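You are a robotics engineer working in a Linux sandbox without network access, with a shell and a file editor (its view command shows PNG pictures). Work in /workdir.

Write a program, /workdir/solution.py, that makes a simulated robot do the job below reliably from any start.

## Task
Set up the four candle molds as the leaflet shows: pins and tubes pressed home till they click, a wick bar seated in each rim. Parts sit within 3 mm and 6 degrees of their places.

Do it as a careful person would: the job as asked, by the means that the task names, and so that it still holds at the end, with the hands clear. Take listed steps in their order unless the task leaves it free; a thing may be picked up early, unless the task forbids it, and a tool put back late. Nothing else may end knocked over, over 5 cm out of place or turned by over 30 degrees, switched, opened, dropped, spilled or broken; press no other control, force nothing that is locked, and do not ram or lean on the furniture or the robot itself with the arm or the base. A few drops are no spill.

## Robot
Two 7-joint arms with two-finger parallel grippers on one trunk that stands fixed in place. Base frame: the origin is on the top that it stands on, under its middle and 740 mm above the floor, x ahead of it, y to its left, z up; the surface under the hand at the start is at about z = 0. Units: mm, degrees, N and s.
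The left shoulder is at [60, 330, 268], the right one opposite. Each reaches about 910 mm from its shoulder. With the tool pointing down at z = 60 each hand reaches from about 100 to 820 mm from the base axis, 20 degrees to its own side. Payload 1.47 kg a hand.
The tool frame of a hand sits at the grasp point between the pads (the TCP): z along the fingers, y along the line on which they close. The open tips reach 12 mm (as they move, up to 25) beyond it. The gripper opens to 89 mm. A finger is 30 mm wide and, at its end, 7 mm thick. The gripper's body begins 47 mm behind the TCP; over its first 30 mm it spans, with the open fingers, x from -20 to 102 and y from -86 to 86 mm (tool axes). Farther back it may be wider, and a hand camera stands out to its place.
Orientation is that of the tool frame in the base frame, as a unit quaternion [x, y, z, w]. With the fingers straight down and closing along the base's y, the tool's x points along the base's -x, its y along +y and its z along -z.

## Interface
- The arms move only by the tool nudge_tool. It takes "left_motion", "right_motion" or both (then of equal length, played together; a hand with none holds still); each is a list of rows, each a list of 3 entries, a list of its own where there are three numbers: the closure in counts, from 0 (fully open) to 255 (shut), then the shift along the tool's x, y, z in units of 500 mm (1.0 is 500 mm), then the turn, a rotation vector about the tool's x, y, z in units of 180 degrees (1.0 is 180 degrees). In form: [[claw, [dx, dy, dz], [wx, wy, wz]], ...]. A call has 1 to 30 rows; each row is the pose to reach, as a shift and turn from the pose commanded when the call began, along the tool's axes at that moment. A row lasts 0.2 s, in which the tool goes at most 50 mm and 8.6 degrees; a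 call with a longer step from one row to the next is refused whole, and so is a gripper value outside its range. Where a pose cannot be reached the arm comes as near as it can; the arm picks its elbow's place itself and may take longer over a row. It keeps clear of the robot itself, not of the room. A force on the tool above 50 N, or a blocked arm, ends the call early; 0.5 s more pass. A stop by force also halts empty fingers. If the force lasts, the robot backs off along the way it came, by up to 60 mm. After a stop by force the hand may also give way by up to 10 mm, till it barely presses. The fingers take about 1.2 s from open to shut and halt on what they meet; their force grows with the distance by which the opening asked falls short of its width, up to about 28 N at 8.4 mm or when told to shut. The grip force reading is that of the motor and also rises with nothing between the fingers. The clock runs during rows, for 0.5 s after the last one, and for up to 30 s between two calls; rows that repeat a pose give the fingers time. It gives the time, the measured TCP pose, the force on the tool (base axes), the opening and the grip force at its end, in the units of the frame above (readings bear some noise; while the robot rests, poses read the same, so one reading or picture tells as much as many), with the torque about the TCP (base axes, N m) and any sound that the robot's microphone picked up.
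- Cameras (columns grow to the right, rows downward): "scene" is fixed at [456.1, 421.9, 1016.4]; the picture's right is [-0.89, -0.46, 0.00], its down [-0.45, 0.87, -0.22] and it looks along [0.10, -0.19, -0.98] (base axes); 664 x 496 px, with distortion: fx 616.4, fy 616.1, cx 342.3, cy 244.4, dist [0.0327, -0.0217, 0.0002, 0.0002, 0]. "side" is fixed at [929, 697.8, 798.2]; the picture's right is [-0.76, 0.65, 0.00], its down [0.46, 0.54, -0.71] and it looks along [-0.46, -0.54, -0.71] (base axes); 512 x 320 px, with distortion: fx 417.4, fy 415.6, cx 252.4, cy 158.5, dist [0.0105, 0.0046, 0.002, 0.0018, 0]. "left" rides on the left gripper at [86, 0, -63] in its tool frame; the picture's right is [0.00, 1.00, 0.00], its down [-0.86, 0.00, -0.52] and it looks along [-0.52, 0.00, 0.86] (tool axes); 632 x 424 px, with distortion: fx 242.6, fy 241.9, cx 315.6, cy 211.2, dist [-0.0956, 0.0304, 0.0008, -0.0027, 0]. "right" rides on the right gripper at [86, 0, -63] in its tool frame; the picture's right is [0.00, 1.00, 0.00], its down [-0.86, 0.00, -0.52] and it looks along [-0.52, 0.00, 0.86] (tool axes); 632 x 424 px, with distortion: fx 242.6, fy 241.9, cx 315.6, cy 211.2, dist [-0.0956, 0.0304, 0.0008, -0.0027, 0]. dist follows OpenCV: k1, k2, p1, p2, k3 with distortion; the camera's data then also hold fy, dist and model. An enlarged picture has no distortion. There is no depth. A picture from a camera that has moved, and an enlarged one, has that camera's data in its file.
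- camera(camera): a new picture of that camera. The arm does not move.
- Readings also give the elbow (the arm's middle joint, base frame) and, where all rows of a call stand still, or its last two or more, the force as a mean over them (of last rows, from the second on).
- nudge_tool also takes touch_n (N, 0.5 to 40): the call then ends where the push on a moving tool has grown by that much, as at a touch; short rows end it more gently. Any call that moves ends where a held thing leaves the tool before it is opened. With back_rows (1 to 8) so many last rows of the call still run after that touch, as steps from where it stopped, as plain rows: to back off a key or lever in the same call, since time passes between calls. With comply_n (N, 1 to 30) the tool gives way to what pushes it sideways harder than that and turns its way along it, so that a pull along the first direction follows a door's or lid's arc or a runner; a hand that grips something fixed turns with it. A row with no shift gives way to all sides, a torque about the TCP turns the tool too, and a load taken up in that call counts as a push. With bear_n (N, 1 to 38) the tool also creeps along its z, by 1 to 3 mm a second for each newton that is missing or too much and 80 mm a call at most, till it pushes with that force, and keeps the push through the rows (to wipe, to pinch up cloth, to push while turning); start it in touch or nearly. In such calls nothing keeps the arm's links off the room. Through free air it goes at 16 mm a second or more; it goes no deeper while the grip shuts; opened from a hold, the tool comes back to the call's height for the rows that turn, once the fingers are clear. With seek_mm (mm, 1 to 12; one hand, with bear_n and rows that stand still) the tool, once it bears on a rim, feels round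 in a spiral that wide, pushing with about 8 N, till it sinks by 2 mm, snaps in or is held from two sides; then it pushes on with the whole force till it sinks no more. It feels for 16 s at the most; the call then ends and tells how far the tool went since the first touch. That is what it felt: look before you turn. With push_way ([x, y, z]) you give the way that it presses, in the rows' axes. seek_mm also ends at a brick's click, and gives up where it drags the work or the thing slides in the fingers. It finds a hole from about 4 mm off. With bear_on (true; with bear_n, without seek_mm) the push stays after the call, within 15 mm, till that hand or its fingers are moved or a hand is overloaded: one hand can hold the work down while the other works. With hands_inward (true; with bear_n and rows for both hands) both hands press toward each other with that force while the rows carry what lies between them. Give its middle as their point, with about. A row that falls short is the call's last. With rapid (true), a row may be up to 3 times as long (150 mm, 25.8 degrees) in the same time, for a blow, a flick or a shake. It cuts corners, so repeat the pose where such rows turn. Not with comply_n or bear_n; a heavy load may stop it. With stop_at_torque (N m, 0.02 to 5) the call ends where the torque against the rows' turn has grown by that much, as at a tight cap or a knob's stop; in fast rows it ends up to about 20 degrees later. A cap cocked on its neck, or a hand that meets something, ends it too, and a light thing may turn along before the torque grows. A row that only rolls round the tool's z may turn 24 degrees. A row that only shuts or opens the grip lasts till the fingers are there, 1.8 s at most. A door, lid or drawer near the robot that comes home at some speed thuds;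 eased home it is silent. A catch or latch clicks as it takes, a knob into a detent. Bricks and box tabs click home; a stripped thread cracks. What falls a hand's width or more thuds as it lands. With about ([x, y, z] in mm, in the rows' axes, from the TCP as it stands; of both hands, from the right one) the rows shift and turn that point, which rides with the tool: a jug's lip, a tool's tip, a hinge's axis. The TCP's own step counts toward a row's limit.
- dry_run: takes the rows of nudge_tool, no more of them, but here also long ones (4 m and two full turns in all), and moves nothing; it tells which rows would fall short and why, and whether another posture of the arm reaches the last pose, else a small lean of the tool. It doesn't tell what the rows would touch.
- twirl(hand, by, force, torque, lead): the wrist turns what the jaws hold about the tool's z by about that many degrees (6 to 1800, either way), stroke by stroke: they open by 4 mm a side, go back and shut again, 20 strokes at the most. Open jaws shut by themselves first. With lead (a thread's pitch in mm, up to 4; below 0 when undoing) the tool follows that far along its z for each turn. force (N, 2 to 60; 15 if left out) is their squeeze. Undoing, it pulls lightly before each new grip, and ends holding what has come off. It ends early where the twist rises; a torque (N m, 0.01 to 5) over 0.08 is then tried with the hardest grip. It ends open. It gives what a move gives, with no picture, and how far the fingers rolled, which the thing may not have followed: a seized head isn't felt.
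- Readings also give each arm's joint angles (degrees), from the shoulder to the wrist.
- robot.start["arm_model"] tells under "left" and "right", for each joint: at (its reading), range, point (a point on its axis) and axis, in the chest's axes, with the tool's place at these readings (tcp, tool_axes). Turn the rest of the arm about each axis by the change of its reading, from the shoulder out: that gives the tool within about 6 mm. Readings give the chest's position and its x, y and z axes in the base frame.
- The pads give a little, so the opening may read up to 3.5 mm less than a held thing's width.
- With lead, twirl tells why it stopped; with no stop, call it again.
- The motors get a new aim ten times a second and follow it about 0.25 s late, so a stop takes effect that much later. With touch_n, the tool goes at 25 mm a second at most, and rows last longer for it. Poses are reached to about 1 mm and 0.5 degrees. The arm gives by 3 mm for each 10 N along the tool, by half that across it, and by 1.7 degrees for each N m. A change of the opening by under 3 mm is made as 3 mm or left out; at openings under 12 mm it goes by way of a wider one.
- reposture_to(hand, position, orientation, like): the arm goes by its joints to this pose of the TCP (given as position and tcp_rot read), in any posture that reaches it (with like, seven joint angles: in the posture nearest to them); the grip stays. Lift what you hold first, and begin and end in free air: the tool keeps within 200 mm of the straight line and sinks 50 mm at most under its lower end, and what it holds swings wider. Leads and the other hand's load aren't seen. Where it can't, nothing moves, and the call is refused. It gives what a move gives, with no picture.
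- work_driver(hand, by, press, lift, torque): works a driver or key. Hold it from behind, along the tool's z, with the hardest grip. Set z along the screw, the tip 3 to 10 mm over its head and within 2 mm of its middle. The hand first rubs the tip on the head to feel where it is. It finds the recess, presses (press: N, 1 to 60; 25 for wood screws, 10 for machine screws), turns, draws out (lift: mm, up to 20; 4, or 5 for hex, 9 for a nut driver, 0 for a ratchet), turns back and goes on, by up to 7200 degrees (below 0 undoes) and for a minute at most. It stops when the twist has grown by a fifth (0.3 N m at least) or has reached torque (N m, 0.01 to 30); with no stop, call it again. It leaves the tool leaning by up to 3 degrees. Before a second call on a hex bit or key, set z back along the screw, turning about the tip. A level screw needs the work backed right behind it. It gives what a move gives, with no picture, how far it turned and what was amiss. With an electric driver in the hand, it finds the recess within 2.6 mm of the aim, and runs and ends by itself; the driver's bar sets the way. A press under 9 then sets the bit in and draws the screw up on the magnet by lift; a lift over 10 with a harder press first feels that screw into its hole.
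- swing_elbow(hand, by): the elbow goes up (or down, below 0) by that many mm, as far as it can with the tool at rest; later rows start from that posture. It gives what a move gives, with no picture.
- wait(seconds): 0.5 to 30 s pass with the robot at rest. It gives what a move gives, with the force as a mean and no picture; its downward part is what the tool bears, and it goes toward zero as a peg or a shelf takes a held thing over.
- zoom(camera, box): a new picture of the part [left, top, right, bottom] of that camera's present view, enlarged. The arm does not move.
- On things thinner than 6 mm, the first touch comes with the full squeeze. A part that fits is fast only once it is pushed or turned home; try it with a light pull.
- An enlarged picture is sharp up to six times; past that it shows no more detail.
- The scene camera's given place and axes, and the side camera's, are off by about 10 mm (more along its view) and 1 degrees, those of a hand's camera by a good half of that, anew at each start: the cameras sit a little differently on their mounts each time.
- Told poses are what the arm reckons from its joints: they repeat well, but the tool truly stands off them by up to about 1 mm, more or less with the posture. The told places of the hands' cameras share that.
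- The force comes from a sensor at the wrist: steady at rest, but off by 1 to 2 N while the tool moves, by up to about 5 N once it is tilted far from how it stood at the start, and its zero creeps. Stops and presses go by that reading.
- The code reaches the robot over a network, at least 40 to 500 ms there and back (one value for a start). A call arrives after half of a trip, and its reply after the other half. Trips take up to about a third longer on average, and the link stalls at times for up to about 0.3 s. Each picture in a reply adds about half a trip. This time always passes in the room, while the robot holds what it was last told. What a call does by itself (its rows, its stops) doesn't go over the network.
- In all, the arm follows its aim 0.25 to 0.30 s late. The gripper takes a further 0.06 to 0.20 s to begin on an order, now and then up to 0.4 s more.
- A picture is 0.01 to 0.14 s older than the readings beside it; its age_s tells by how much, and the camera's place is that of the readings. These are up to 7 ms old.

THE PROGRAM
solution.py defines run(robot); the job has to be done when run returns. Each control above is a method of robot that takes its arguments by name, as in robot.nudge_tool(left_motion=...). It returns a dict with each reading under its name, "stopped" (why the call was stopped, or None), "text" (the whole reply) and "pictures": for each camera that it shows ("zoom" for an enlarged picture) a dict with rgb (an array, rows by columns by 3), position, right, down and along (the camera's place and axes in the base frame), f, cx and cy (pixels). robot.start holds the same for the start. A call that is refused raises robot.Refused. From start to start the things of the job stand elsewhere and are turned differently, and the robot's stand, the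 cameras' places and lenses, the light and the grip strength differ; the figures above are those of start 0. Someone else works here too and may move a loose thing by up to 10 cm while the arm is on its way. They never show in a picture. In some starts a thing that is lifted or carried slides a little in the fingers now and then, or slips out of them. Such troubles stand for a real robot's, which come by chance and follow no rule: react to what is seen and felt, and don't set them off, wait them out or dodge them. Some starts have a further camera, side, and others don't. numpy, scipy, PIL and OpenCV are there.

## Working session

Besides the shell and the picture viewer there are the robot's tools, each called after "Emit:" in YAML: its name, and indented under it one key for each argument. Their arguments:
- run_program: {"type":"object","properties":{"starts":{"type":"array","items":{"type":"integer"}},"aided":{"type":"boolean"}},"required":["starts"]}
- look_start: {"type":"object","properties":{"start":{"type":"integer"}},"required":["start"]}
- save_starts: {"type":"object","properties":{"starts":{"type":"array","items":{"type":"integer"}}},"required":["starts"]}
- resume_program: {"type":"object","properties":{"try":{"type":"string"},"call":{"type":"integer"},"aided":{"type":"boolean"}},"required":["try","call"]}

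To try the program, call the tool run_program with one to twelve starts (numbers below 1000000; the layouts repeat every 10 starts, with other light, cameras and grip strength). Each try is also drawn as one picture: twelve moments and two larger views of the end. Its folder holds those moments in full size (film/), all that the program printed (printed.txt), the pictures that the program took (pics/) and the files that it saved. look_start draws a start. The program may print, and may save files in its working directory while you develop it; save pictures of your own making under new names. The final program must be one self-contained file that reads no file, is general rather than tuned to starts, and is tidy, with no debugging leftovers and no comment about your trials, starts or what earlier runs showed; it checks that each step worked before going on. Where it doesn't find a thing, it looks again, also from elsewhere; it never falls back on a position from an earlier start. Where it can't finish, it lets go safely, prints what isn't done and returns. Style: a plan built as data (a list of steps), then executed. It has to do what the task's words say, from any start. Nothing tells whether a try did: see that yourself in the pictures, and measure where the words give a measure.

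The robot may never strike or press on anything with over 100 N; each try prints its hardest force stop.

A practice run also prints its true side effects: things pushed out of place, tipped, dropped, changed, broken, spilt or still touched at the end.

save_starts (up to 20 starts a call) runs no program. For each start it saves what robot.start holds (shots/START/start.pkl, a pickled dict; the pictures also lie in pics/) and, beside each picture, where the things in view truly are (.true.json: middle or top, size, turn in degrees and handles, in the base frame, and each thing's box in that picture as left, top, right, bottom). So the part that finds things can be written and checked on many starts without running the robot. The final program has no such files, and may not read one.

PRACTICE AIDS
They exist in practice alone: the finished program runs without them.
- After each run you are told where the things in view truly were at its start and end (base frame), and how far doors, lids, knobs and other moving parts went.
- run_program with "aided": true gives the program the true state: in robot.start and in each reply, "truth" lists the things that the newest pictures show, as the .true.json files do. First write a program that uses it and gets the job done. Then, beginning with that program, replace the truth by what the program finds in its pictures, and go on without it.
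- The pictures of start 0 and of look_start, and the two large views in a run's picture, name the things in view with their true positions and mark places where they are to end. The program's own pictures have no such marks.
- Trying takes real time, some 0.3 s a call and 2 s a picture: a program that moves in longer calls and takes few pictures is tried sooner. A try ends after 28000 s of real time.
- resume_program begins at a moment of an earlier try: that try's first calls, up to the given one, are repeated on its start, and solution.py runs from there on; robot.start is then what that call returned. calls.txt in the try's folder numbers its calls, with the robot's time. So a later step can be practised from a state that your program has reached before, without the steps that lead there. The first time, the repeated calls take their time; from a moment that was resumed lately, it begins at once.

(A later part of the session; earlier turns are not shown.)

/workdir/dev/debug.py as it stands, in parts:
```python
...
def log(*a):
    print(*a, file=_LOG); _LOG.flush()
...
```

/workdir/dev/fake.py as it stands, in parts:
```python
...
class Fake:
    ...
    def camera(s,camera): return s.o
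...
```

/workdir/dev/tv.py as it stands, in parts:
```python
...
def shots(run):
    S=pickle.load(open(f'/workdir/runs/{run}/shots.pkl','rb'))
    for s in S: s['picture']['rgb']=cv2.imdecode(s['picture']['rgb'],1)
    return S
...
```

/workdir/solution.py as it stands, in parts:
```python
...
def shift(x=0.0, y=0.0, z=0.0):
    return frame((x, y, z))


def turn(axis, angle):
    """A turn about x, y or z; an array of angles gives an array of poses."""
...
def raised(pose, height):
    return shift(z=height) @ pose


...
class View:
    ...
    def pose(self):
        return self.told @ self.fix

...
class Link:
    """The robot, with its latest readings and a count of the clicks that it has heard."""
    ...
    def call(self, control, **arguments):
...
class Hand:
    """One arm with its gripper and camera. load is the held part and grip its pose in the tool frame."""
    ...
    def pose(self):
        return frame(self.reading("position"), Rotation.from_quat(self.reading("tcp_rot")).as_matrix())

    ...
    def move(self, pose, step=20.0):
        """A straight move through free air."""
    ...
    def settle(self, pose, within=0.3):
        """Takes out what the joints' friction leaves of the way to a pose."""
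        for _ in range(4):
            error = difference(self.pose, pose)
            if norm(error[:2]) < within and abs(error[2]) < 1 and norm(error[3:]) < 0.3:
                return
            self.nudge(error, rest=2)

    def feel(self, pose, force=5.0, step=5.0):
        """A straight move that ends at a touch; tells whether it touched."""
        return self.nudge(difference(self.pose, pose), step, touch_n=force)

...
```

```bash
cd /workdir; cat > dev/lg.sh <<'EOF'
grep -v '^  \.' /workdir/runs/$1/log.txt | grep -v -E "${2:-^(claim|grasp|put|board)}" | sed -e 's/  */ /g' | cut -c1-${3:-150}
EOF
sh dev/lg.sh 019_start10 | awk '/STEP fill/{c++} c>=1' | head -130
```

```text
=== STEP fill ['wick pin', 3] 0 call 145
locate wick pin [334.3 117.7 65.4] y103.3 t1.1 T[335.0, 118.0, 66.0] y-180.0 t1 0.76 moved [-0.3 -0.3 -0.1]
locate wick pin [334.3 118.5 65.4] y105.8 t0.9 T[335.0, 118.0, 66.0] y-180.0 t1 0.78 moved [ 0. 0.9 -0. ]
fill wick pin 3 [ 13. 35. 5. 78. -3. 67. -117.]
tip [-0.4 0.8 0. ] 0.57
mold [-0.1 -0.4 -0. ] 0.62
lowered 0 0 0.9 torque [-0.01, -0.02, 0.01]
touch True 0.1
pressed [ -2. 0.4 -12.5 0.4 0.8 0.3] [-1.2 0.8 13.7] -1.6
FILLED wick pin [666.5 150.9 81.5] y152.7 t0.0 T[667.0, 152.0, 82.0] y-171.0 t0
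=== STEP fill ['wick pin', 2] 0 call 185
locate wick pin [294.3 117.8 65.4] y104.4 t1.2 T[295.0, 118.0, 66.0] y-180.0 t1 0.77 moved [-0.3 -0. -0.1]
fill wick pin 2 [ 11. 20. 8. 101. -3. 59. -114.]
tip [-1. 0.5 0. ] 0.53
mold [-1. 0.1 0. ] 0.58
lowered 0 0 1.3 torque [-0.01, -0.04, 0.0]
touch True 0.0
pressed [ -3.4 1.6 -12.5 0.4 0.6 -0.3] [ 0.4 -0.4 14.2] -1.5
FILLED wick pin [587.6 151.5 81.5] y152.7 t0.0 T[589.0, 152.0, 82.0] y-175.0 t0
=== STEP fill ['wick pin', 1] 0 call 217
locate wick pin [254.2 118.2 65.3] y121.3 t0.8 T[255.0, 118.0, 66.0] y-180.0 t1 0.78 moved [-0.5 -0.2 -0.1]
fill wick pin 1 [ 6. 7. 16. 119. -2. 54. -112.]
tip [-0.7 0.7 0. ] 0.5
mold [-1. 0.2 0. ] 0.58
lowered 0 0 1.4 torque [0.0, -0.03, 0.01]
touch True 0.0
pressed [ -2.9 2. -12.5 0. 0.9 0.3] [-0.4 -0.1 16.2] -1.5
FILLED wick pin [509.6 151.6 81.5] y152.7 t0.0 T[511.0, 152.0, 82.0] y-174.0 t0
=== STEP fill ['wick pin', 0] 0 call 253
locate wick pin [214. 117.7 65.3] y124.9 t0.8 T[215.0, 118.0, 66.0] y-180.0 t1 0.78 moved [-0.7 -0.7 -0.1]
fill wick pin 0 [ -9. -8. 34. 134. 5. 52. -98.]
tip [-0.4 0.7 0. ] 0.34
mold [ 0.1 -0.4 -0. ] 0.63
lowered 0 0 0.8 torque [-0.03, 0.01, 0.0]
touch True -0.3
pressed [ -2.6 0.9 -10. 0.3 0.7 0. ] [-0.9 1.2 14. ] -1.6
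FILLED wick pin [432.7 151. 81.5] y152.7 t0.0 T[433.0, 152.0, 82.0] y174.0 t0
=== STEP fill ['tall tube', 1] 0 call 286
locate tall tube [410.9 234.1 55.4] y-82.1 t0.1 T[412.0, 236.0, 53.0] y-50.0 t0 0.82 moved [-1.9 -1.4 2. ]
fill tall tube 1 [ 5. 1. 16. 109. -0. 69. -83.]
in hand [[-0.4 0.2 0.9]
 [ 0.1 0.1 0. ]] 0.81
mold [-0.1 -0.3 0. ] 0.86
lowered 0 0 1.7 torque [-0.04, 0.0, -0.01]
touch True -0.5
pressed [-10. 3.7 -30. 0.6 2.6 -0.3] [ 2.9 -0.8 41. ] -0.4
!!! SETBACK the tall tube does not click
=== STEP fill ['tall tube', 1] 1 call 324
locate tall tube [510. 150.8 71.2] y-88.8 t0.2 T[511.0, 153.0, 69.0] y-51.0 t0 0.87 moved [-0.5 -0.3 2.2]
locate tall tube [510.2 150.7 71.7] y-60.2 t0.3 T[511.0, 153.0, 69.0] y-51.0 t0 0.85 moved [ 0.2 -0.1 0.6]
fill tall tube 1 [ 7. 2. 14. 109. -0. 69. -68.]
in hand [[ 0.3 -0.1 1.3]
 [ 0.5 0.5 -0. ]] 0.83
mold [-0.3 -0.2 0. ] 0.87
lowered 0 0 1.6 torque [-0.05, 0.04, -0.01]
touch True -0.8
pressed [-11.3 5.9 -35. 0.6 2.1 0.1] [-2.2 -1.1 17.5] -0.9
!!! SETBACK the tall tube does not click
=== STEP fill ['tall tube', 1] 2 call 366
locate tall tube [511.4 150.8 71.4] y-62.2 t0.2 T[512.0, 152.0, 69.0] y-50.0 t0 0.85 moved [ 1. -0.5 2.4]
fill tall tube 1 [ 10. 2. 12. 109. -0. 69. -68.]
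in hand [[ 0.6 0. 0.8]
 [ 0.3 0.3 -0. ]] 0.82
mold [-0.3 -0.1 0. ] 0.87
lowered 0 0 2.0 torque [-0.04, 0.04, 0.01]
touch True -0.6
pressed [ -8. 4.2 -27.5 0.3 0.8 -0.2] [-7.4 0.6 40.6] -2.1
!!! SETBACK the tall tube does not click
=== STEP fill ['tall tube', 1] 3 call 405
locate tall tube [510.1 150.2 71.4] y-49.0 t0.2 T[511.0, 152.0, 69.0] y-50.0 t0 0.84 moved [-0.1 -1.1 2.5]
fill tall tube 1 [ 7. 2. 15. 109. -0. 69. -68.]
in hand [[ 0.2 0. 1. ]
 [ 0.3 -0. 0. ]] 0.82
mold [-0.2 -0.3 0. ] 0.87
lowered 0 0 1.7 torque [-0.05, 0.02, 0.01]
touch True -0.4
pressed [ -9. 4.1 -35. 0.8 1.6 0. ] [-2.5 0.9 29.3] -2.1
!!! SETBACK the tall tube does not click
real 916 cpu 33 calls 449 shots 43
```

```bash
cd /workdir && grep -E "^  \. (29[5-9]|3[0-9][0-9]) " runs/019_start10/log.txt | sed -e 's/  */ /g' | cut -c1-130 | sed -n '8,32p;52,74p'; grep -c heard runs/019_start10/log.txt;  sh dev/lg.sh 019_start3 '^(claim|grasp|put|board|locate|fill|in hand| \[|tip|mold|touch)' | head -90
```

```text
 . 303 nudge l 3 [510.5, 150.4, 129.0] F [-0.1, -0.2, 0.7] w 46.2 stopped in row 8 (left hand): the force on the tool changed by a
 . 304 nudge l [511.2, 151.0, 128.9] F [0.0, 0.1, 0.5] w 59.5
 . 305 nudge l [510.7, 151.3, 146.8] F [0.1, 0.2, 0.2] w 59.5
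 . 306 nudge l [510.7, 151.3, 146.6] F [0.2, 0.4, 0.2] w 39.4
 . 307 nudge l [510.7, 151.4, 145.8] F [0.1, 0.3, 0.2] w 39.4
 . 308 nudge l [510.0, 150.6, 144.7] F [0.1, 0.2, 0.2] w 39.4
 . 309 nudge l [511.0, 150.9, 144.8] F [0.0, 0.1, 0.1] w 39.4
 . 310 nudge l [511.0, 151.1, 144.9] F [-0.1, 0.2, 0.3] w 39.4
 . 311 nudge l 3 [510.1, 151.2, 138.5] F [-0.2, 0.3, 0.8] w 39.4 stopped in row 6 (left hand): the force on the tool changed by as
 . 312 nudge l [510.4, 151.1, 138.4] F [-1.0, 0.6, 3.9] w 40.1
 . 313 nudge l [512.2, 150.8, 138.1] F [-0.6, 0.1, 6.9] w 39.1
 . 314 nudge l [511.6, 150.6, 138.2] F [0.1, 0.5, 10.7] w 39.4
 . 315 nudge l [512.1, 150.6, 138.1] F [1.5, -1.1, 12.5] w 39.4
 . 316 nudge l [511.9, 150.6, 138.0] F [0.8, -0.2, 17.0] w 40.5
 . 317 nudge l [511.6, 151.0, 137.0] F [2.1, -0.4, 17.9] w 42.2
 . 318 nudge l [511.3, 150.6, 138.0] F [1.5, 0.4, 24.3] w 37.7
 . 319 nudge l [511.4, 150.7, 137.9] F [2.0, -0.7, 26.9] w 37.7
 . 320 nudge l [511.8, 150.8, 138.9] F [0.6, 0.1, 32.5] w 32.0
 . 321 nudge l [511.6, 150.8, 136.6] F [-1.0, 1.0, 36.5] w 42.8
 . 322 nudge l [511.8, 150.6, 135.8] F [4.4, -2.0, 32.5] w 44.9
 . 323 nudge l [512.1, 150.6, 138.6] F [2.8, -0.6, 41.3] w 32.3
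 . 324 nudge l [510.4, 151.3, 138.2] F [0.1, 0.4, 1.8] w 40.5 stopped in row 7 (left hand): the held thing left the tool; the comm
 . 325 nudge l [510.5, 151.3, 158.3] F [0.0, 0.2, 0.2] w 40.5
 . 326 repos l [510.8, 151.2, 180.4] F [-0.1, 0.2, 0.1] w 40.5 dq 5 [ 8 6 14 118 -2 56 -82]
 . 327 nudge l [510.7, 151.1, 180.4] F [0.1, 0.1, 0.4] w 67.3
 . 350 nudge l [510.1, 151.3, 144.6] F [-0.1, 0.4, 0.4] w 39.1
 . 351 nudge l 3 [510.4, 150.8, 138.2] F [-0.2, 0.6, 1.2] w 39.1 stopped in row 6 (left hand): the force on the tool changed by as
 . 352 nudge l [510.6, 150.8, 138.2] F [-0.1, -0.2, 3.7] w 39.1
 . 353 nudge l [511.0, 151.0, 138.1] F [-2.2, 0.5, 8.5] w 40.1
 . 354 nudge l [511.1, 150.9, 138.1] F [-1.9, 1.1, 11.1] w 40.1
 . 355 nudge l [510.6, 150.9, 138.0] F [-0.9, 0.0, 15.4] w 40.5
 . 356 nudge l [510.4, 150.9, 138.4] F [-2.3, 0.5, 19.5] w 36.7
 . 357 nudge l [510.8, 151.0, 138.3] F [-3.5, 1.4, 24.1] w 36.7
 . 358 nudge l [511.3, 150.8, 138.4] F [-2.1, 0.3, 25.7] w 37.1
 . 359 nudge l [510.9, 150.9, 138.3] F [-3.3, -0.1, 30.9] w 37.7
 . 360 nudge l [510.8, 151.0, 138.3] F [-3.6, 1.4, 34.2] w 38.1
 . 361 nudge l [510.5, 151.0, 138.0] F [-4.1, 0.7, 38.1] w 39.1
 . 362 nudge l [510.8, 151.0, 137.9] F [-0.8, 1.4, 6.1] w 39.4 stopped in row 1 (left hand): the held thing left the tool; the com
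 . 363 nudge l [511.9, 150.4, 137.9] F [-0.9, 0.5, 9.9] w 40.1
 . 364 nudge l [510.8, 150.6, 137.9] F [-0.4, 0.1, 13.5] w 39.4
 . 365 nudge l [510.4, 150.5, 138.1] F [-2.3, -0.7, 17.9] w 36.7
 . 366 nudge l [513.9, 148.9, 146.3] F [0.0, 0.2, 0.3] w 39.1 stopped in row 5 (left hand): the held thing left the tool; the comm
 . 367 nudge l [513.8, 149.1, 166.5] F [0.2, 0.5, 0.2] w 39.1
 . 368 repos l [510.5, 150.9, 180.5] F [0.3, 0.2, 0.4] w 39.1 dq 1 [ 8 6 14 118 -2 56 -67]
 . 369 nudge l [510.6, 150.9, 180.4] F [-0.1, 0.4, 0.3] w 67.3
 . 371 zoom {'camera': 'left', 'box': [211, 123, 433, 271]} shot 39
 . 372 nudge l [511.5, 150.8, 183.5] F [0.0, 0.3, 0.3] w 67.3
 . 373 nudge l 4 [511.5, 150.5, 135.1] F [-0.2, 0.2, 0.6] w 67.3
4
=== STEP survey [] 0 call 0
=== STEP search [] 0 call 49
=== STEP stand [1] 0 call 72
down at 0.5
=== STEP stand [2] 0 call 93
down at 1.3
=== STEP stand [3] 0 call 117
down at 1.3
=== STEP stand [4] 0 call 140
down at 1.4
=== STEP fill ['wick pin', 3] 0 call 162
lowered 0 0 1.3 torque [-0.02, -0.06, 0.01]
pressed [ -2.1 -0.1 -12.5 -0.1 0.8 0. ] [-2.4 -0.3 14.9] -1.6
FILLED wick pin [ 650. -365. 81.4] y50.4 t0.0 T[650.0, -364.0, 82.0] y135.0 t0
=== STEP fill ['wick pin', 2] 0 call 199
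lowered 0 0 1.1 torque [0.0, 0.0, -0.01]
pressed [ -3.1 -0.3 -12.5 -0.1 0.8 0.3] [-2.5 -0.5 15.7] -1.8
FILLED wick pin [ 594.8 -309.8 81.4] y50.4 t0.0 T[595.0, -309.0, 82.0] y135.0 t0
=== STEP fill ['wick pin', 1] 0 call 236
lowered 0 0 1.2 torque [-0.06, 0.04, 0.01]
pressed [ -3. -0.2 -12.5 0. 1. -0.5] [-1.4 -0.7 16.2] -1.7
FILLED wick pin [ 540.4 -253.7 81.4] y50.4 t0.0 T[539.0, -254.0, 82.0] y134.0 t0
=== STEP fill ['wick pin', 0] 0 call 269
lowered 0 0 1.2 torque [-0.05, 0.01, 0.0]
pressed [ -1.8 -1. -10. -0.1 0.6 0. ] [-1.3 0.9 13. ] -1.8
FILLED wick pin [ 485.2 -198.5 81.4] y50.4 t0.0 T[484.0, -199.0, 82.0] y134.0 t0
=== STEP fill ['tall tube', 1] 0 call 301
lowered 0 0 3.1 torque [0.0, 0.01, -0.02]
pressed [ -4.9 -1. -17.5 -0.3 1.2 -0.3] [-1.6 1.3 24.6] -0.6
FILLED tall tube [ 539.9 -254.7 68.9] y50.4 t0.0 T[540.0, -254.0, 69.0] y-145.0 t0
=== STEP fill ['tall tube', 2] 0 call 341
lowered 0 0 3.0 torque [-0.01, 0.02, 0.0]
pressed [ -5.3 1.8 -17.5 0.6 1. 0.3] [-2. -5. 22.9] -2.1
FILLED tall tube [ 595. -310. 68.9] y50.4 t0.0 T[595.0, -309.0, 69.0] y-163.0 t0
=== STEP fill ['short tube', 0] 0 call 382
lowered 0 0 1.7 torque [0.0, 0.03, -0.02]
pressed [ -9.3 -1.8 -25. 0.1 1.4 -0.2] [-2.6 -2. 41.1] -2.5
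!!! SETBACK the short tube does not click
=== STEP fill ['short tube', 0] 1 call 418
lowered 0 0 1.5 torque [0.02, 0.03, -0.02]
pressed [-14.3 -4.1 -35. -0.5 2.3 0.1] [-1. -0.2 24. ] -1.1
!!! SETBACK the short tube does not click
=== STEP fill ['short tube', 0] 2 call 459
lowered 0 0 1.6 torque [-0.06, -0.01, -0.01]
pressed [-12. -3. -30. -0.6 2.5 -0.2] [ 0.4 -1.5 44.6] -3.2
!!! SETBACK the short tube does not click
=== STEP fill ['short tube', 0] 3 call 501
lowered 0 0 1.8 torque [-0.04, 0.03, -0.02]
pressed [ -5.4 3.2 -35. 0.2 0.8 0.6] [-4.1 -3.3 11.7] -16.3
!!! SETBACK the short tube does not click
real 1030 cpu 43 calls 545 shots 53
```

```bash
cd /workdir && grep -E "^touch|^  \. (32[5-9]|33[0-9]|39[7-9]|40[0-9]|41[0-9]|42[0-9]|43[01]) |^locate short" runs/019_start3/log.txt | sed -e 's/  */ /g' -e 's/stopped in row//' | cut -c1-120 | tail -62; grep -E "^  \. (5[0-9]|60) |^5[0-9] |^60 " runs/014_start10/log.txt | cut -c1-120
```

```text
touch True -0.2
touch True -0.2
touch True 0.1
touch True -0.0
 . 325 nudge r [540.0, -254.2, 146.6] F [0.0, 0.0, 0.0] w 39.2
 . 326 nudge r [540.2, -254.4, 145.3] F [0.1, 0.1, -0.1] w 39.2
 . 327 nudge r [539.3, -254.7, 144.5] F [0.1, 0.0, 0.0] w 39.2
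 . 328 nudge r [540.6, -255.0, 145.2] F [0.1, -0.1, -0.1] w 39.2
 . 329 nudge r [539.8, -254.5, 145.2] F [0.1, -0.1, 0.1] w 39.2
 . 330 nudge r 3 [540.2, -254.2, 139.7] F [-0.2, 0.0, 0.6] w 39.6  5 (right hand): the force on the tool changed by as m
touch True 0.8
 . 331 nudge r [539.8, -255.0, 139.4] F [0.1, 0.5, 3.6] w 39.6
 . 332 nudge r [540.5, -254.7, 139.4] F [-1.2, -0.1, 8.6] w 39.6
 . 333 nudge r [540.9, -254.4, 139.3] F [-1.2, 0.2, 11.2] w 40.0
 . 334 nudge r [541.0, -254.0, 138.2] F [-1.2, 0.3, 14.6] w 42.0
 . 335 nudge r [540.3, -254.6, 139.5] F [-0.8, 0.5, 18.8] w 36.8
 . 336 nudge r [540.8, -254.7, 139.3] F [-0.9, 0.3, 22.8] w 37.2
 . 337 nudge r [540.3, -253.6, 138.3] F [-1.5, 1.2, 24.7] w 37.2 heard: snap
 . 338 nudge r [539.9, -254.1, 139.5] F [0.0, 0.0, 0.0] w 39.6  4 (right hand): the held thing left the tool; the comma
 . 339 nudge r [539.4, -254.1, 159.5] F [0.2, 0.0, -0.4] w 39.6
touch True 0.8
locate short tube [479.3 -73.4 40.3] y-79.9 t0.2 T[480.0, -73.0, 38.0] y-51.0 t0 0.81 moved [-2.8 -0.9 1.3]
 . 397 zoom {'camera': 'right', 'box': [152, 116, 485, 338]} shot 46
 . 398 nudge r [484.8, -199.3, 221.4] F [0.2, 0.0, -0.7] w 45.6
 . 399 nudge r 5.0 [484.4, -199.0, 112.9] F [0.2, 0.0, -0.4] w 45.6
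 . 400 nudge r [484.8, -198.8, 113.1] F [0.2, 0.0, -0.6] w 45.6
 . 401 nudge r 3 [485.5, -199.2, 97.9] F [0.0, -0.3, 0.5] w 45.6  8 (right hand): the force on the tool changed by as mu
 . 402 nudge r [485.5, -199.2, 97.8] F [0.1, 0.0, 0.2] w 60.3
 . 403 nudge r [484.8, -199.6, 116.9] F [0.3, 0.0, -0.1] w 60.3
 . 404 nudge r [484.9, -199.6, 116.9] F [0.4, 0.0, -0.1] w 39.2
 . 405 nudge r [484.7, -199.1, 115.3] F [0.4, -0.1, 0.0] w 39.2
 . 406 nudge r [484.6, -199.0, 114.5] F [0.3, 0.1, 0.1] w 39.2
 . 407 nudge r 3 [484.8, -198.8, 108.1] F [0.0, 0.0, 0.6] w 39.2  6 (right hand): the force on the tool changed by as mu
touch True -0.8
 . 408 nudge r [484.7, -199.3, 108.0] F [-0.5, 1.3, 4.3] w 39.6
 . 409 nudge r [485.0, -199.1, 107.9] F [-3.1, 0.1, 10.5] w 39.6
 . 410 nudge r [485.0, -199.1, 107.8] F [-4.0, 0.2, 14.4] w 40.5
 . 411 nudge r [485.0, -199.3, 108.0] F [-4.1, -1.9, 20.9] w 37.2
 . 412 nudge r [485.3, -199.2, 108.0] F [-4.0, -1.4, 23.5] w 37.7
 . 413 nudge r [485.1, -199.8, 107.9] F [-4.0, -2.5, 28.9] w 38.4
 . 414 nudge r [485.1, -199.4, 107.8] F [-4.0, -2.6, 32.5] w 38.8
 . 415 nudge r [485.3, -199.1, 106.0] F [-3.6, -1.4, 34.3] w 46.3
 . 416 nudge r [485.4, -199.6, 106.8] F [-2.7, -2.3, 37.8] w 43.5
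 . 417 nudge r [485.3, -199.3, 106.4] F [-2.3, -1.9, 41.2] w 45.2
 . 418 nudge r [485.1, -199.5, 108.4] F [0.1, 0.0, 0.4] w 38.8  6 (right hand): the held thing left the tool; the comma
 . 419 nudge r [484.8, -199.8, 128.7] F [0.3, -0.1, -0.1] w 38.8
 . 420 repos r [484.9, -199.8, 150.2] F [0.5, -0.1, -0.5] w 38.8 dq 2 [ -26 1 43 129 -1 50 -147]
 . 421 nudge r [484.3, -199.1, 150.0] F [0.4, 0.0, -0.2] w 68.0
 . 423 zoom {'camera': 'right', 'box': [210, 137, 424, 280]} shot 47
locate short tube [ 485.4 -199. 56.4] y-126.0 t0.1 T[485.0, -199.0, 54.0] y-66.0 t0 0.89 moved [0.8 0.2 2.5]
 . 424 nudge r [485.6, -199.2, 153.3] F [0.3, -0.1, -0.1] w 68.0
 . 425 nudge r 4 [484.9, -198.7, 105.9] F [0.4, -0.1, 0.1] w 68.0
 . 426 nudge r 3 [486.2, -199.3, 97.8] F [0.3, 0.1, 0.1] w 68.0
 . 427 nudge r [486.2, -199.1, 98.0] F [0.4, 0.2, 0.3] w 45.6
 . 428 nudge r [485.8, -199.8, 248.0] F [0.2, 0.0, -0.8] w 45.6
 . 429 repos r [485.9, -199.3, 234.2] F [0.2, 0.3, -0.6] w 45.6 dq 2 [ -8 -5 25 121 2 64 -150]
 . 430 nudge r [494.4, -202.4, 234.7] F [0.1, 0.3, -0.7] w 45.6
touch True -0.6
locate short tube [ 485.4 -199.4 56.3] y-134.0 t0.1 T[485.0, -199.0, 54.0] y-67.0 t0 0.88 moved [0.4 0.2 2.4]
touch True -0.5
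locate short tube [ 484.9 -199.4 56.2] y-100.9 t0.1 T[485.0, -199.0, 54.0] y-66.0 t0 0.86 moved [-0.1 -0.1 2.2]
touch True -0.5
51 nudge_tool {'touch_n': 4} [433.4, 151.7, 96.9] F [-0.5, 0.2, 1.0] w 45.6 27.1 ["stopped in row 9 (left hand): the for
53 nudge_tool {} [433.4, 151.7, 96.9] F [0.0, 0.0, 0.2] w 57.1 0.1 []
54 nudge_tool {} [431.9, 152.3, 126.6] F [0.1, -0.1, 0.0] w 57.1 0.1 []
55 nudge_tool {} [432.2, 152.1, 126.7] F [0.0, -0.1, 0.1] w 38.4 0.1 []
56 nudge_tool {'touch_n': 3} [432.8, 152.6, 109.8] F [-0.3, 0.3, 1.2] w 38.4 0.1 ["stopped in row 7 (left hand): the for
57 nudge_tool {} [432.9, 151.9, 109.7] F [-0.7, 1.2, 5.8] w 38.4 0.1 []
58 nudge_tool {} [433.0, 151.5, 109.5] F [-3.4, 1.7, 12.9] w 39.1 5.2 []
59 nudge_tool {} [433.0, 151.4, 109.1] F [-3.5, 1.3, 16.1] w 38.8 2.2 []
60 nudge_tool {} [433.1, 152.0, 108.5] F [-6.6, 2.8, 23.2] w 35.7 4.8 ['heard: snap']
```

```bash
cd /workdir/dev && python3 - <<'EOF'
from tv import *
for r in ('019_start10','019_start3'):
    S=shots(r); print(r); last=None
    for k,s in enumerate(S):
        t=[(x['name'][:4],x['centre'],x['yaw'],x['tilt'],x['foot_top_z']) for x in s['truth'] or [] if 'tube' in x['name'] and x['foot_top_z'][0]>20 and x['foot_top_z'][0]<40 and x['tilt'] in (0,1,179,180)]
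        if t and t!=last: print(k,s['n'],t); last=t
    print([(x['name'][:4],x['centre'],x['tilt']) for x in S[28]['truth'] if 'tube' in x['name']])
EOF
grep -E "T short" /workdir/runs/014_start10/log.txt; grep -E "locate (tall|short)" /workdir/runs/019_start3/log.txt | cut -c1-120 | sed -n 1,14p
```

```text
019_start10
36 329 [('tall', [511.0, 153.0, 69.0], -51.0, 0, [24.0, 114.0])]
39 371 [('tall', [512.0, 152.0, 69.0], -50.0, 0, [24.0, 114.0])]
41 410 [('tall', [511.0, 152.0, 69.0], -50.0, 0, [24.0, 114.0])]
[('shor', [489.0, 252.0, 38.0], 0), ('tall', [412.0, 236.0, 53.0], 0), ('tall', [669.0, 253.0, 53.0], 180), ('shor', [578.0, 252.0, 38.0], 0)]
019_start3
41 341 [('tall', [540.0, -254.0, 69.0], -145.0, 0, [24.0, 114.0])]
44 382 [('tall', [595.0, -309.0, 69.0], -163.0, 0, [24.0, 114.0]), ('tall', [540.0, -254.0, 69.0], -145.0, 0, [24.0, 114.0])]
47 423 [('shor', [485.0, -199.0, 54.0], -66.0, 0, [24.0, 84.0]), ('tall', [595.0, -309.0, 69.0], -163.0, 0, [24.0, 114.0]), ('tall', [540.0, -254.0, 69.0], -145.0, 0, [24.0, 114.0])]
48 432 [('tall', [595.0, -309.0, 69.0], -163.0, 0, [24.0, 114.0]), ('tall', [540.0, -254.0, 69.0], -145.0, 0, [24.0, 114.0])]
49 464 [('shor', [485.0, -199.0, 54.0], -67.0, 0, [24.0, 84.0]), ('tall', [595.0, -309.0, 69.0], -163.0, 0, [24.0, 114.0]), ('tall', [540.0, -254.0, 69.0], -145.0, 0, [24.0, 114.0])]
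50 473 [('tall', [595.0, -309.0, 69.0], -163.0, 0, [24.0, 114.0]), ('tall', [540.0, -254.0, 69.0], -145.0, 0, [24.0, 114.0])]
51 506 [('shor', [485.0, -199.0, 54.0], -66.0, 0, [24.0, 84.0]), ('tall', [595.0, -309.0, 69.0], -163.0, 0, [24.0, 114.0]), ('tall', [540.0, -254.0, 69.0], -145.0, 0, [24.0, 114.0])]
52 515 [('tall', [595.0, -309.0, 69.0], -163.0, 0, [24.0, 114.0]), ('tall', [540.0, -254.0, 69.0], -145.0, 0, [24.0, 114.0])]
[('shor', [480.0, -73.0, 38.0], 0), ('tall', [659.0, -233.0, 53.0], 0), ('tall', [576.0, -150.0, 53.0], 0), ('shor', [415.0, -10.0, 38.0], 180)]
   T short mold tube [661.0, 286.0, 55.0] 13.0 0 [25.0, 86.0]
   T short mold tube [433.0, 152.0, 55.0] 13.0 0 [25.0, 85.0]
   T short mold tube [433.0, 152.0, 54.0] 14.0 0 [24.0, 84.0]
locate tall tube [ 718.  -551.1   31.4] y88.4 t91.1 T[718.0, -551.0, 31.0] y178.0 t90 0.71 moved [-0.1  0.4  0.5]
locate tall tube [ 577.6 -151.    53.8] y-85.1 t0.1 T[576.0, -150.0, 53.0] y-130.0 t0 0.69 moved [ 2.1 -3.2  0.3]
locate short tube [ 816.7 -426.5   31.9] y55.2 t89.6 T[816.0, -424.0, 31.0] y-35.0 t90 0.71 moved [ 0.1 -1.2  0.4]
locate short tube [482.2 -72.5  39. ] y-121.8 t0.1 T[480.0, -73.0, 38.0] y-51.0 t0 0.76 moved [ 2.5  0.4 -0.2]
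locate short tube [ 832.3 -266.6   32. ] y58.8 t89.7 T[832.0, -265.0, 31.0] y149.0 t90 0.71 moved [-0.1 -1.9  1.1]
locate short tube [417.2  -9.   38.6] y-121.2 t0.6 T[415.0, -10.0, 38.0] y150.0 t180 0.75 moved [ 1.9  1.2 -0.6]
locate tall tube [ 919.  -321.    24.2] y19.7 t97.9 T[919.0, -318.0, 28.0] y-70.0 t82 0.81 moved [13.4  3.  -6.5]
locate tall tube [ 660.8 -235.    54. ] y-117.1 t0.0 T[659.0, -233.0, 53.0] y-148.0 t0 0.66 moved [ 1.4 -2.7 -0.3]
locate tall tube [ 575.8 -150.1   55.3] y-95.0 t0.2 T[576.0, -150.0, 53.0] y-130.0 t0 0.76 moved [-1.8  0.9  1.5]
locate tall tube [ 659.2 -233.6   55.3] y-85.6 t0.1 T[659.0, -233.0, 53.0] y-148.0 t0 0.75 moved [-1.6  1.4  1.3]
locate short tube [479.3 -73.4  40.3] y-79.9 t0.2 T[480.0, -73.0, 38.0] y-51.0 t0 0.81 moved [-2.8 -0.9  1.3]
locate short tube [ 485.4 -199.    56.4] y-126.0 t0.1 T[485.0, -199.0, 54.0] y-66.0 t0 0.89 moved [0.8 0.2 2.5]
locate short tube [ 485.4 -199.4   56.3] y-134.0 t0.1 T[485.0, -199.0, 54.0] y-67.0 t0 0.88 moved [0.4 0.2 2.4]
locate short tube [ 484.9 -199.4   56.2] y-100.9 t0.1 T[485.0, -199.0, 54.0] y-66.0 t0 0.86 moved [-0.1 -0.1  2.2]
```

```bash
cd /workdir && grep -E "^  \. (29[0-9]|30[0-3]) " runs/019_start10/log.txt | sed -e 's/  */ /g' | cut -c1-100; cat > dev/exp.sh <<'EOF'
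cd /workdir; (cat dev/src/[1-8]*.py; cat dev/$1; cat dev/debug.py) > solution.py
EOF
cat > dev/e1.py <<'EOF'


def run(robot):
    link = Link(robot)
    if 'left' not in robot.start.get('pictures', {}):
        robot.start['pictures'] = {c: robot.camera(camera=c)['pictures'][c] for c in ('left', 'right')}
    h = Hand(link, 'left'); h.claw = 255
    P = h.pose; P[2, 3] = 129.0
    def truth():
        o = link.call('camera', camera='left')
        log([(x['centre'], x['yaw'], x['tilt'], x['foot_top_z']) for x in o['truth'] if 'tall' in x['name'] and abs(x['centre'][1] - 152) < 9])
    for dx in (0, 78):
        for yaw in (0, 12, 25, 45, 70, -40):
            A = shift(dx) @ P @ turn('z', yaw)
            h.move(raised(A, 17)); h.settle(raised(A, 17))
            h.feel(raised(A, -6), 3, 2); log('dx', dx, 'yaw', yaw, 'z', h.pose[2, 3], 'clicks', link.clicks)
            if yaw in (0, 45): truth()
            h.move(raised(h.pose, 17))
        h.move(raised(h.pose, 120)); h.move(shift(78 - dx) @ h.pose)
EOF
sh dev/exp.sh e1.py
```

```text
 . 290 zoom {'camera': 'left', 'box': [200, 118, 438, 277]} shot 34
 . 291 nudge l [411.6, 233.6, 167.7] F [0.1, 0.3, 0.3] w 67.7
 . 292 nudge l 4 [410.6, 234.0, 118.9] F [0.0, 0.4, 0.5] w 67.7
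 . 293 nudge l 3 [410.9, 234.3, 112.6] F [0.0, 0.3, 0.3] w 67.7
 . 294 nudge l [410.8, 234.4, 112.8] F [0.0, 0.4, 0.5] w 46.2
 . 295 nudge l [410.9, 234.5, 167.1] F [0.1, 0.3, -0.6] w 46.2
 . 296 repos l [493.5, 166.4, 258.1] F [0.0, 0.1, -0.6] w 46.2 dq 2 [ 4 -2 16 115 1 68 -85]
 . 297 repos l [511.0, 151.8, 265.7] F [0.0, 0.2, -0.9] w 46.2 dq 2 [ 5 1 16 109 0 69 -83]
 . 298 nudge l [511.9, 159.8, 264.9] F [0.1, 0.4, -0.7] w 46.2
 . 300 zoom {'camera': 'left', 'box': [165, 110, 482, 322]} shot 35
 . 301 nudge l [510.5, 150.7, 252.1] F [0.0, 0.2, -0.8] w 46.2
 . 302 nudge l 5.0 [510.8, 151.0, 145.1] F [0.2, 0.3, -0.6] w 46.2
 . 303 nudge l 3 [510.5, 150.4, 129.0] F [-0.1, -0.2, 0.7] w 46.2 stopped in row 8 (left hand): the 
```

Emit:
resume_program:
  try: "019_start10"
  call: 302
  aided: true

```text
start 10: the program ran to its end; ended at 624 s after 82 calls; force stops 0; side effects: mould tube1 is still touched; picture: runs/020_start10/film.png
truly, at the start (base frame, mm): wick bar middle [351.0, 257.0, 15.0], turned 41.0 degrees; wick bar middle [247.0, 325.0, 15.0], turned 56.0 degrees; wick bar middle [410.0, 373.0, 9.0], turned -16.0 degrees; wick bar middle [283.0, 155.0, 15.0], turned -154.0 degrees; wick pin middle [335.0, 118.0, 66.0], turned -180.0 degrees; short mold tube middle [487.0, 287.0, 31.0], turned 107.0 degrees; wick pin middle [295.0, 118.0, 66.0], turned -180.0 degrees; tall mold tube middle [833.0, 58.0, 31.0], turned -90.0 degrees; wick pin middle [255.0, 118.0, 66.0], turned -180.0 degrees; tall mold tube middle [825.0, 187.0, 31.0], turned 20.0 degrees; wick pin middle [215.0, 118.0, 66.0], turned -180.0 degrees; short mold tube middle [708.0, 258.0, 31.0], turned -167.0 degrees; candle mold leaflet middle [544.0, -103.0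, 133.0], turned -174.0 degrees; mold rack middle [550.0, 152.0, 22.0], turned -180.0 degrees; work board middle [550.0, 202.0, 17.0], turned -180.0 degrees
truly, at the end (base frame, mm): wick bar middle [351.0, 257.0, 15.0], turned 41.0 degrees; wick bar middle [247.0, 325.0, 15.0], turned 56.0 degrees; wick bar middle [410.0, 373.0, 9.0], turned -16.0 degrees; wick bar middle [283.0, 155.0, 15.0], turned -154.0 degrees; wick pin middle [667.0, 152.0, 82.0], turned -171.0 degrees; short mold tube middle [489.0, 252.0, 38.0], turned 110.0 degrees; wick pin middle [589.0, 152.0, 82.0], turned -175.0 degrees; tall mold tube middle [589.0, 152.0, 207.0], turned -13.0 degrees; wick pin middle [511.0, 152.0, 82.0], turned -174.0 degrees; tall mold tube middle [669.0, 253.0, 53.0], turned 9.0 degrees; wick pin middle [433.0, 152.0, 82.0], turned 174.0 degrees; short mold tube middle [578.0, 252.0, 38.0], turned -90.0 degrees; mold rack middle [550.0, 152.0, 22.0], turned 180.0 degrees; work board middle [550.0, 202.0, 17.0], turned -180.0 degrees; candle mold leaflet middle [544.0, -103.0, 133.0], turned -174.0 degrees
```

```bash
cd /workdir && r=$(ls runs | tail -1); echo $r; sh dev/lg.sh $r
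```

```text
020_start10
dx 0 yaw 0 z 129.0 clicks 0
[([511.0, 153.0, 69.0], -50.0, 0, [24.0, 114.0])]
dx 0 yaw 12 z 129.1 clicks 0
dx 0 yaw 25 z 129.1 clicks 0
dx 0 yaw 45 z 129.4 clicks 0
[([512.0, 152.0, 70.0], -96.0, 1, [24.0, 115.0])]
dx 0 yaw 70 z 129.6 clicks 0
dx 0 yaw -40 z 128.9 clicks 0
dx 78 yaw 0 z 130.6 clicks 0
[([589.0, 153.0, 71.0], -52.0, 1, [25.0, 116.0])]
dx 78 yaw 12 z 130.6 clicks 0
dx 78 yaw 25 z 130.6 clicks 0
dx 78 yaw 45 z 130.7 clicks 0
[([590.0, 152.0, 71.0], -98.0, 1, [25.0, 116.0])]
dx 78 yaw 70 z 130.9 clicks 0
dx 78 yaw -40 z 130.5 clicks 0
real 644 cpu 1 calls 80 shots 4
```

```bash
cd /workdir && sh dev/build.sh && wc -l dev/src/*.py && cat dev/build.sh
```

```text
  217 dev/src/10_geometry.py
  208 dev/src/20_vision.py
  212 dev/src/25_finding.py
  206 dev/src/30_arm.py
  162 dev/src/40_hand.py
   93 dev/src/45_grasps.py
  223 dev/src/50_bench.py
  247 dev/src/60_job.py
   28 dev/src/90_run.py
 1596 total
cd /workdir; cat dev/src/*.py > dev/sol.py; cat dev/sol.py dev/debug.py > solution.py
```

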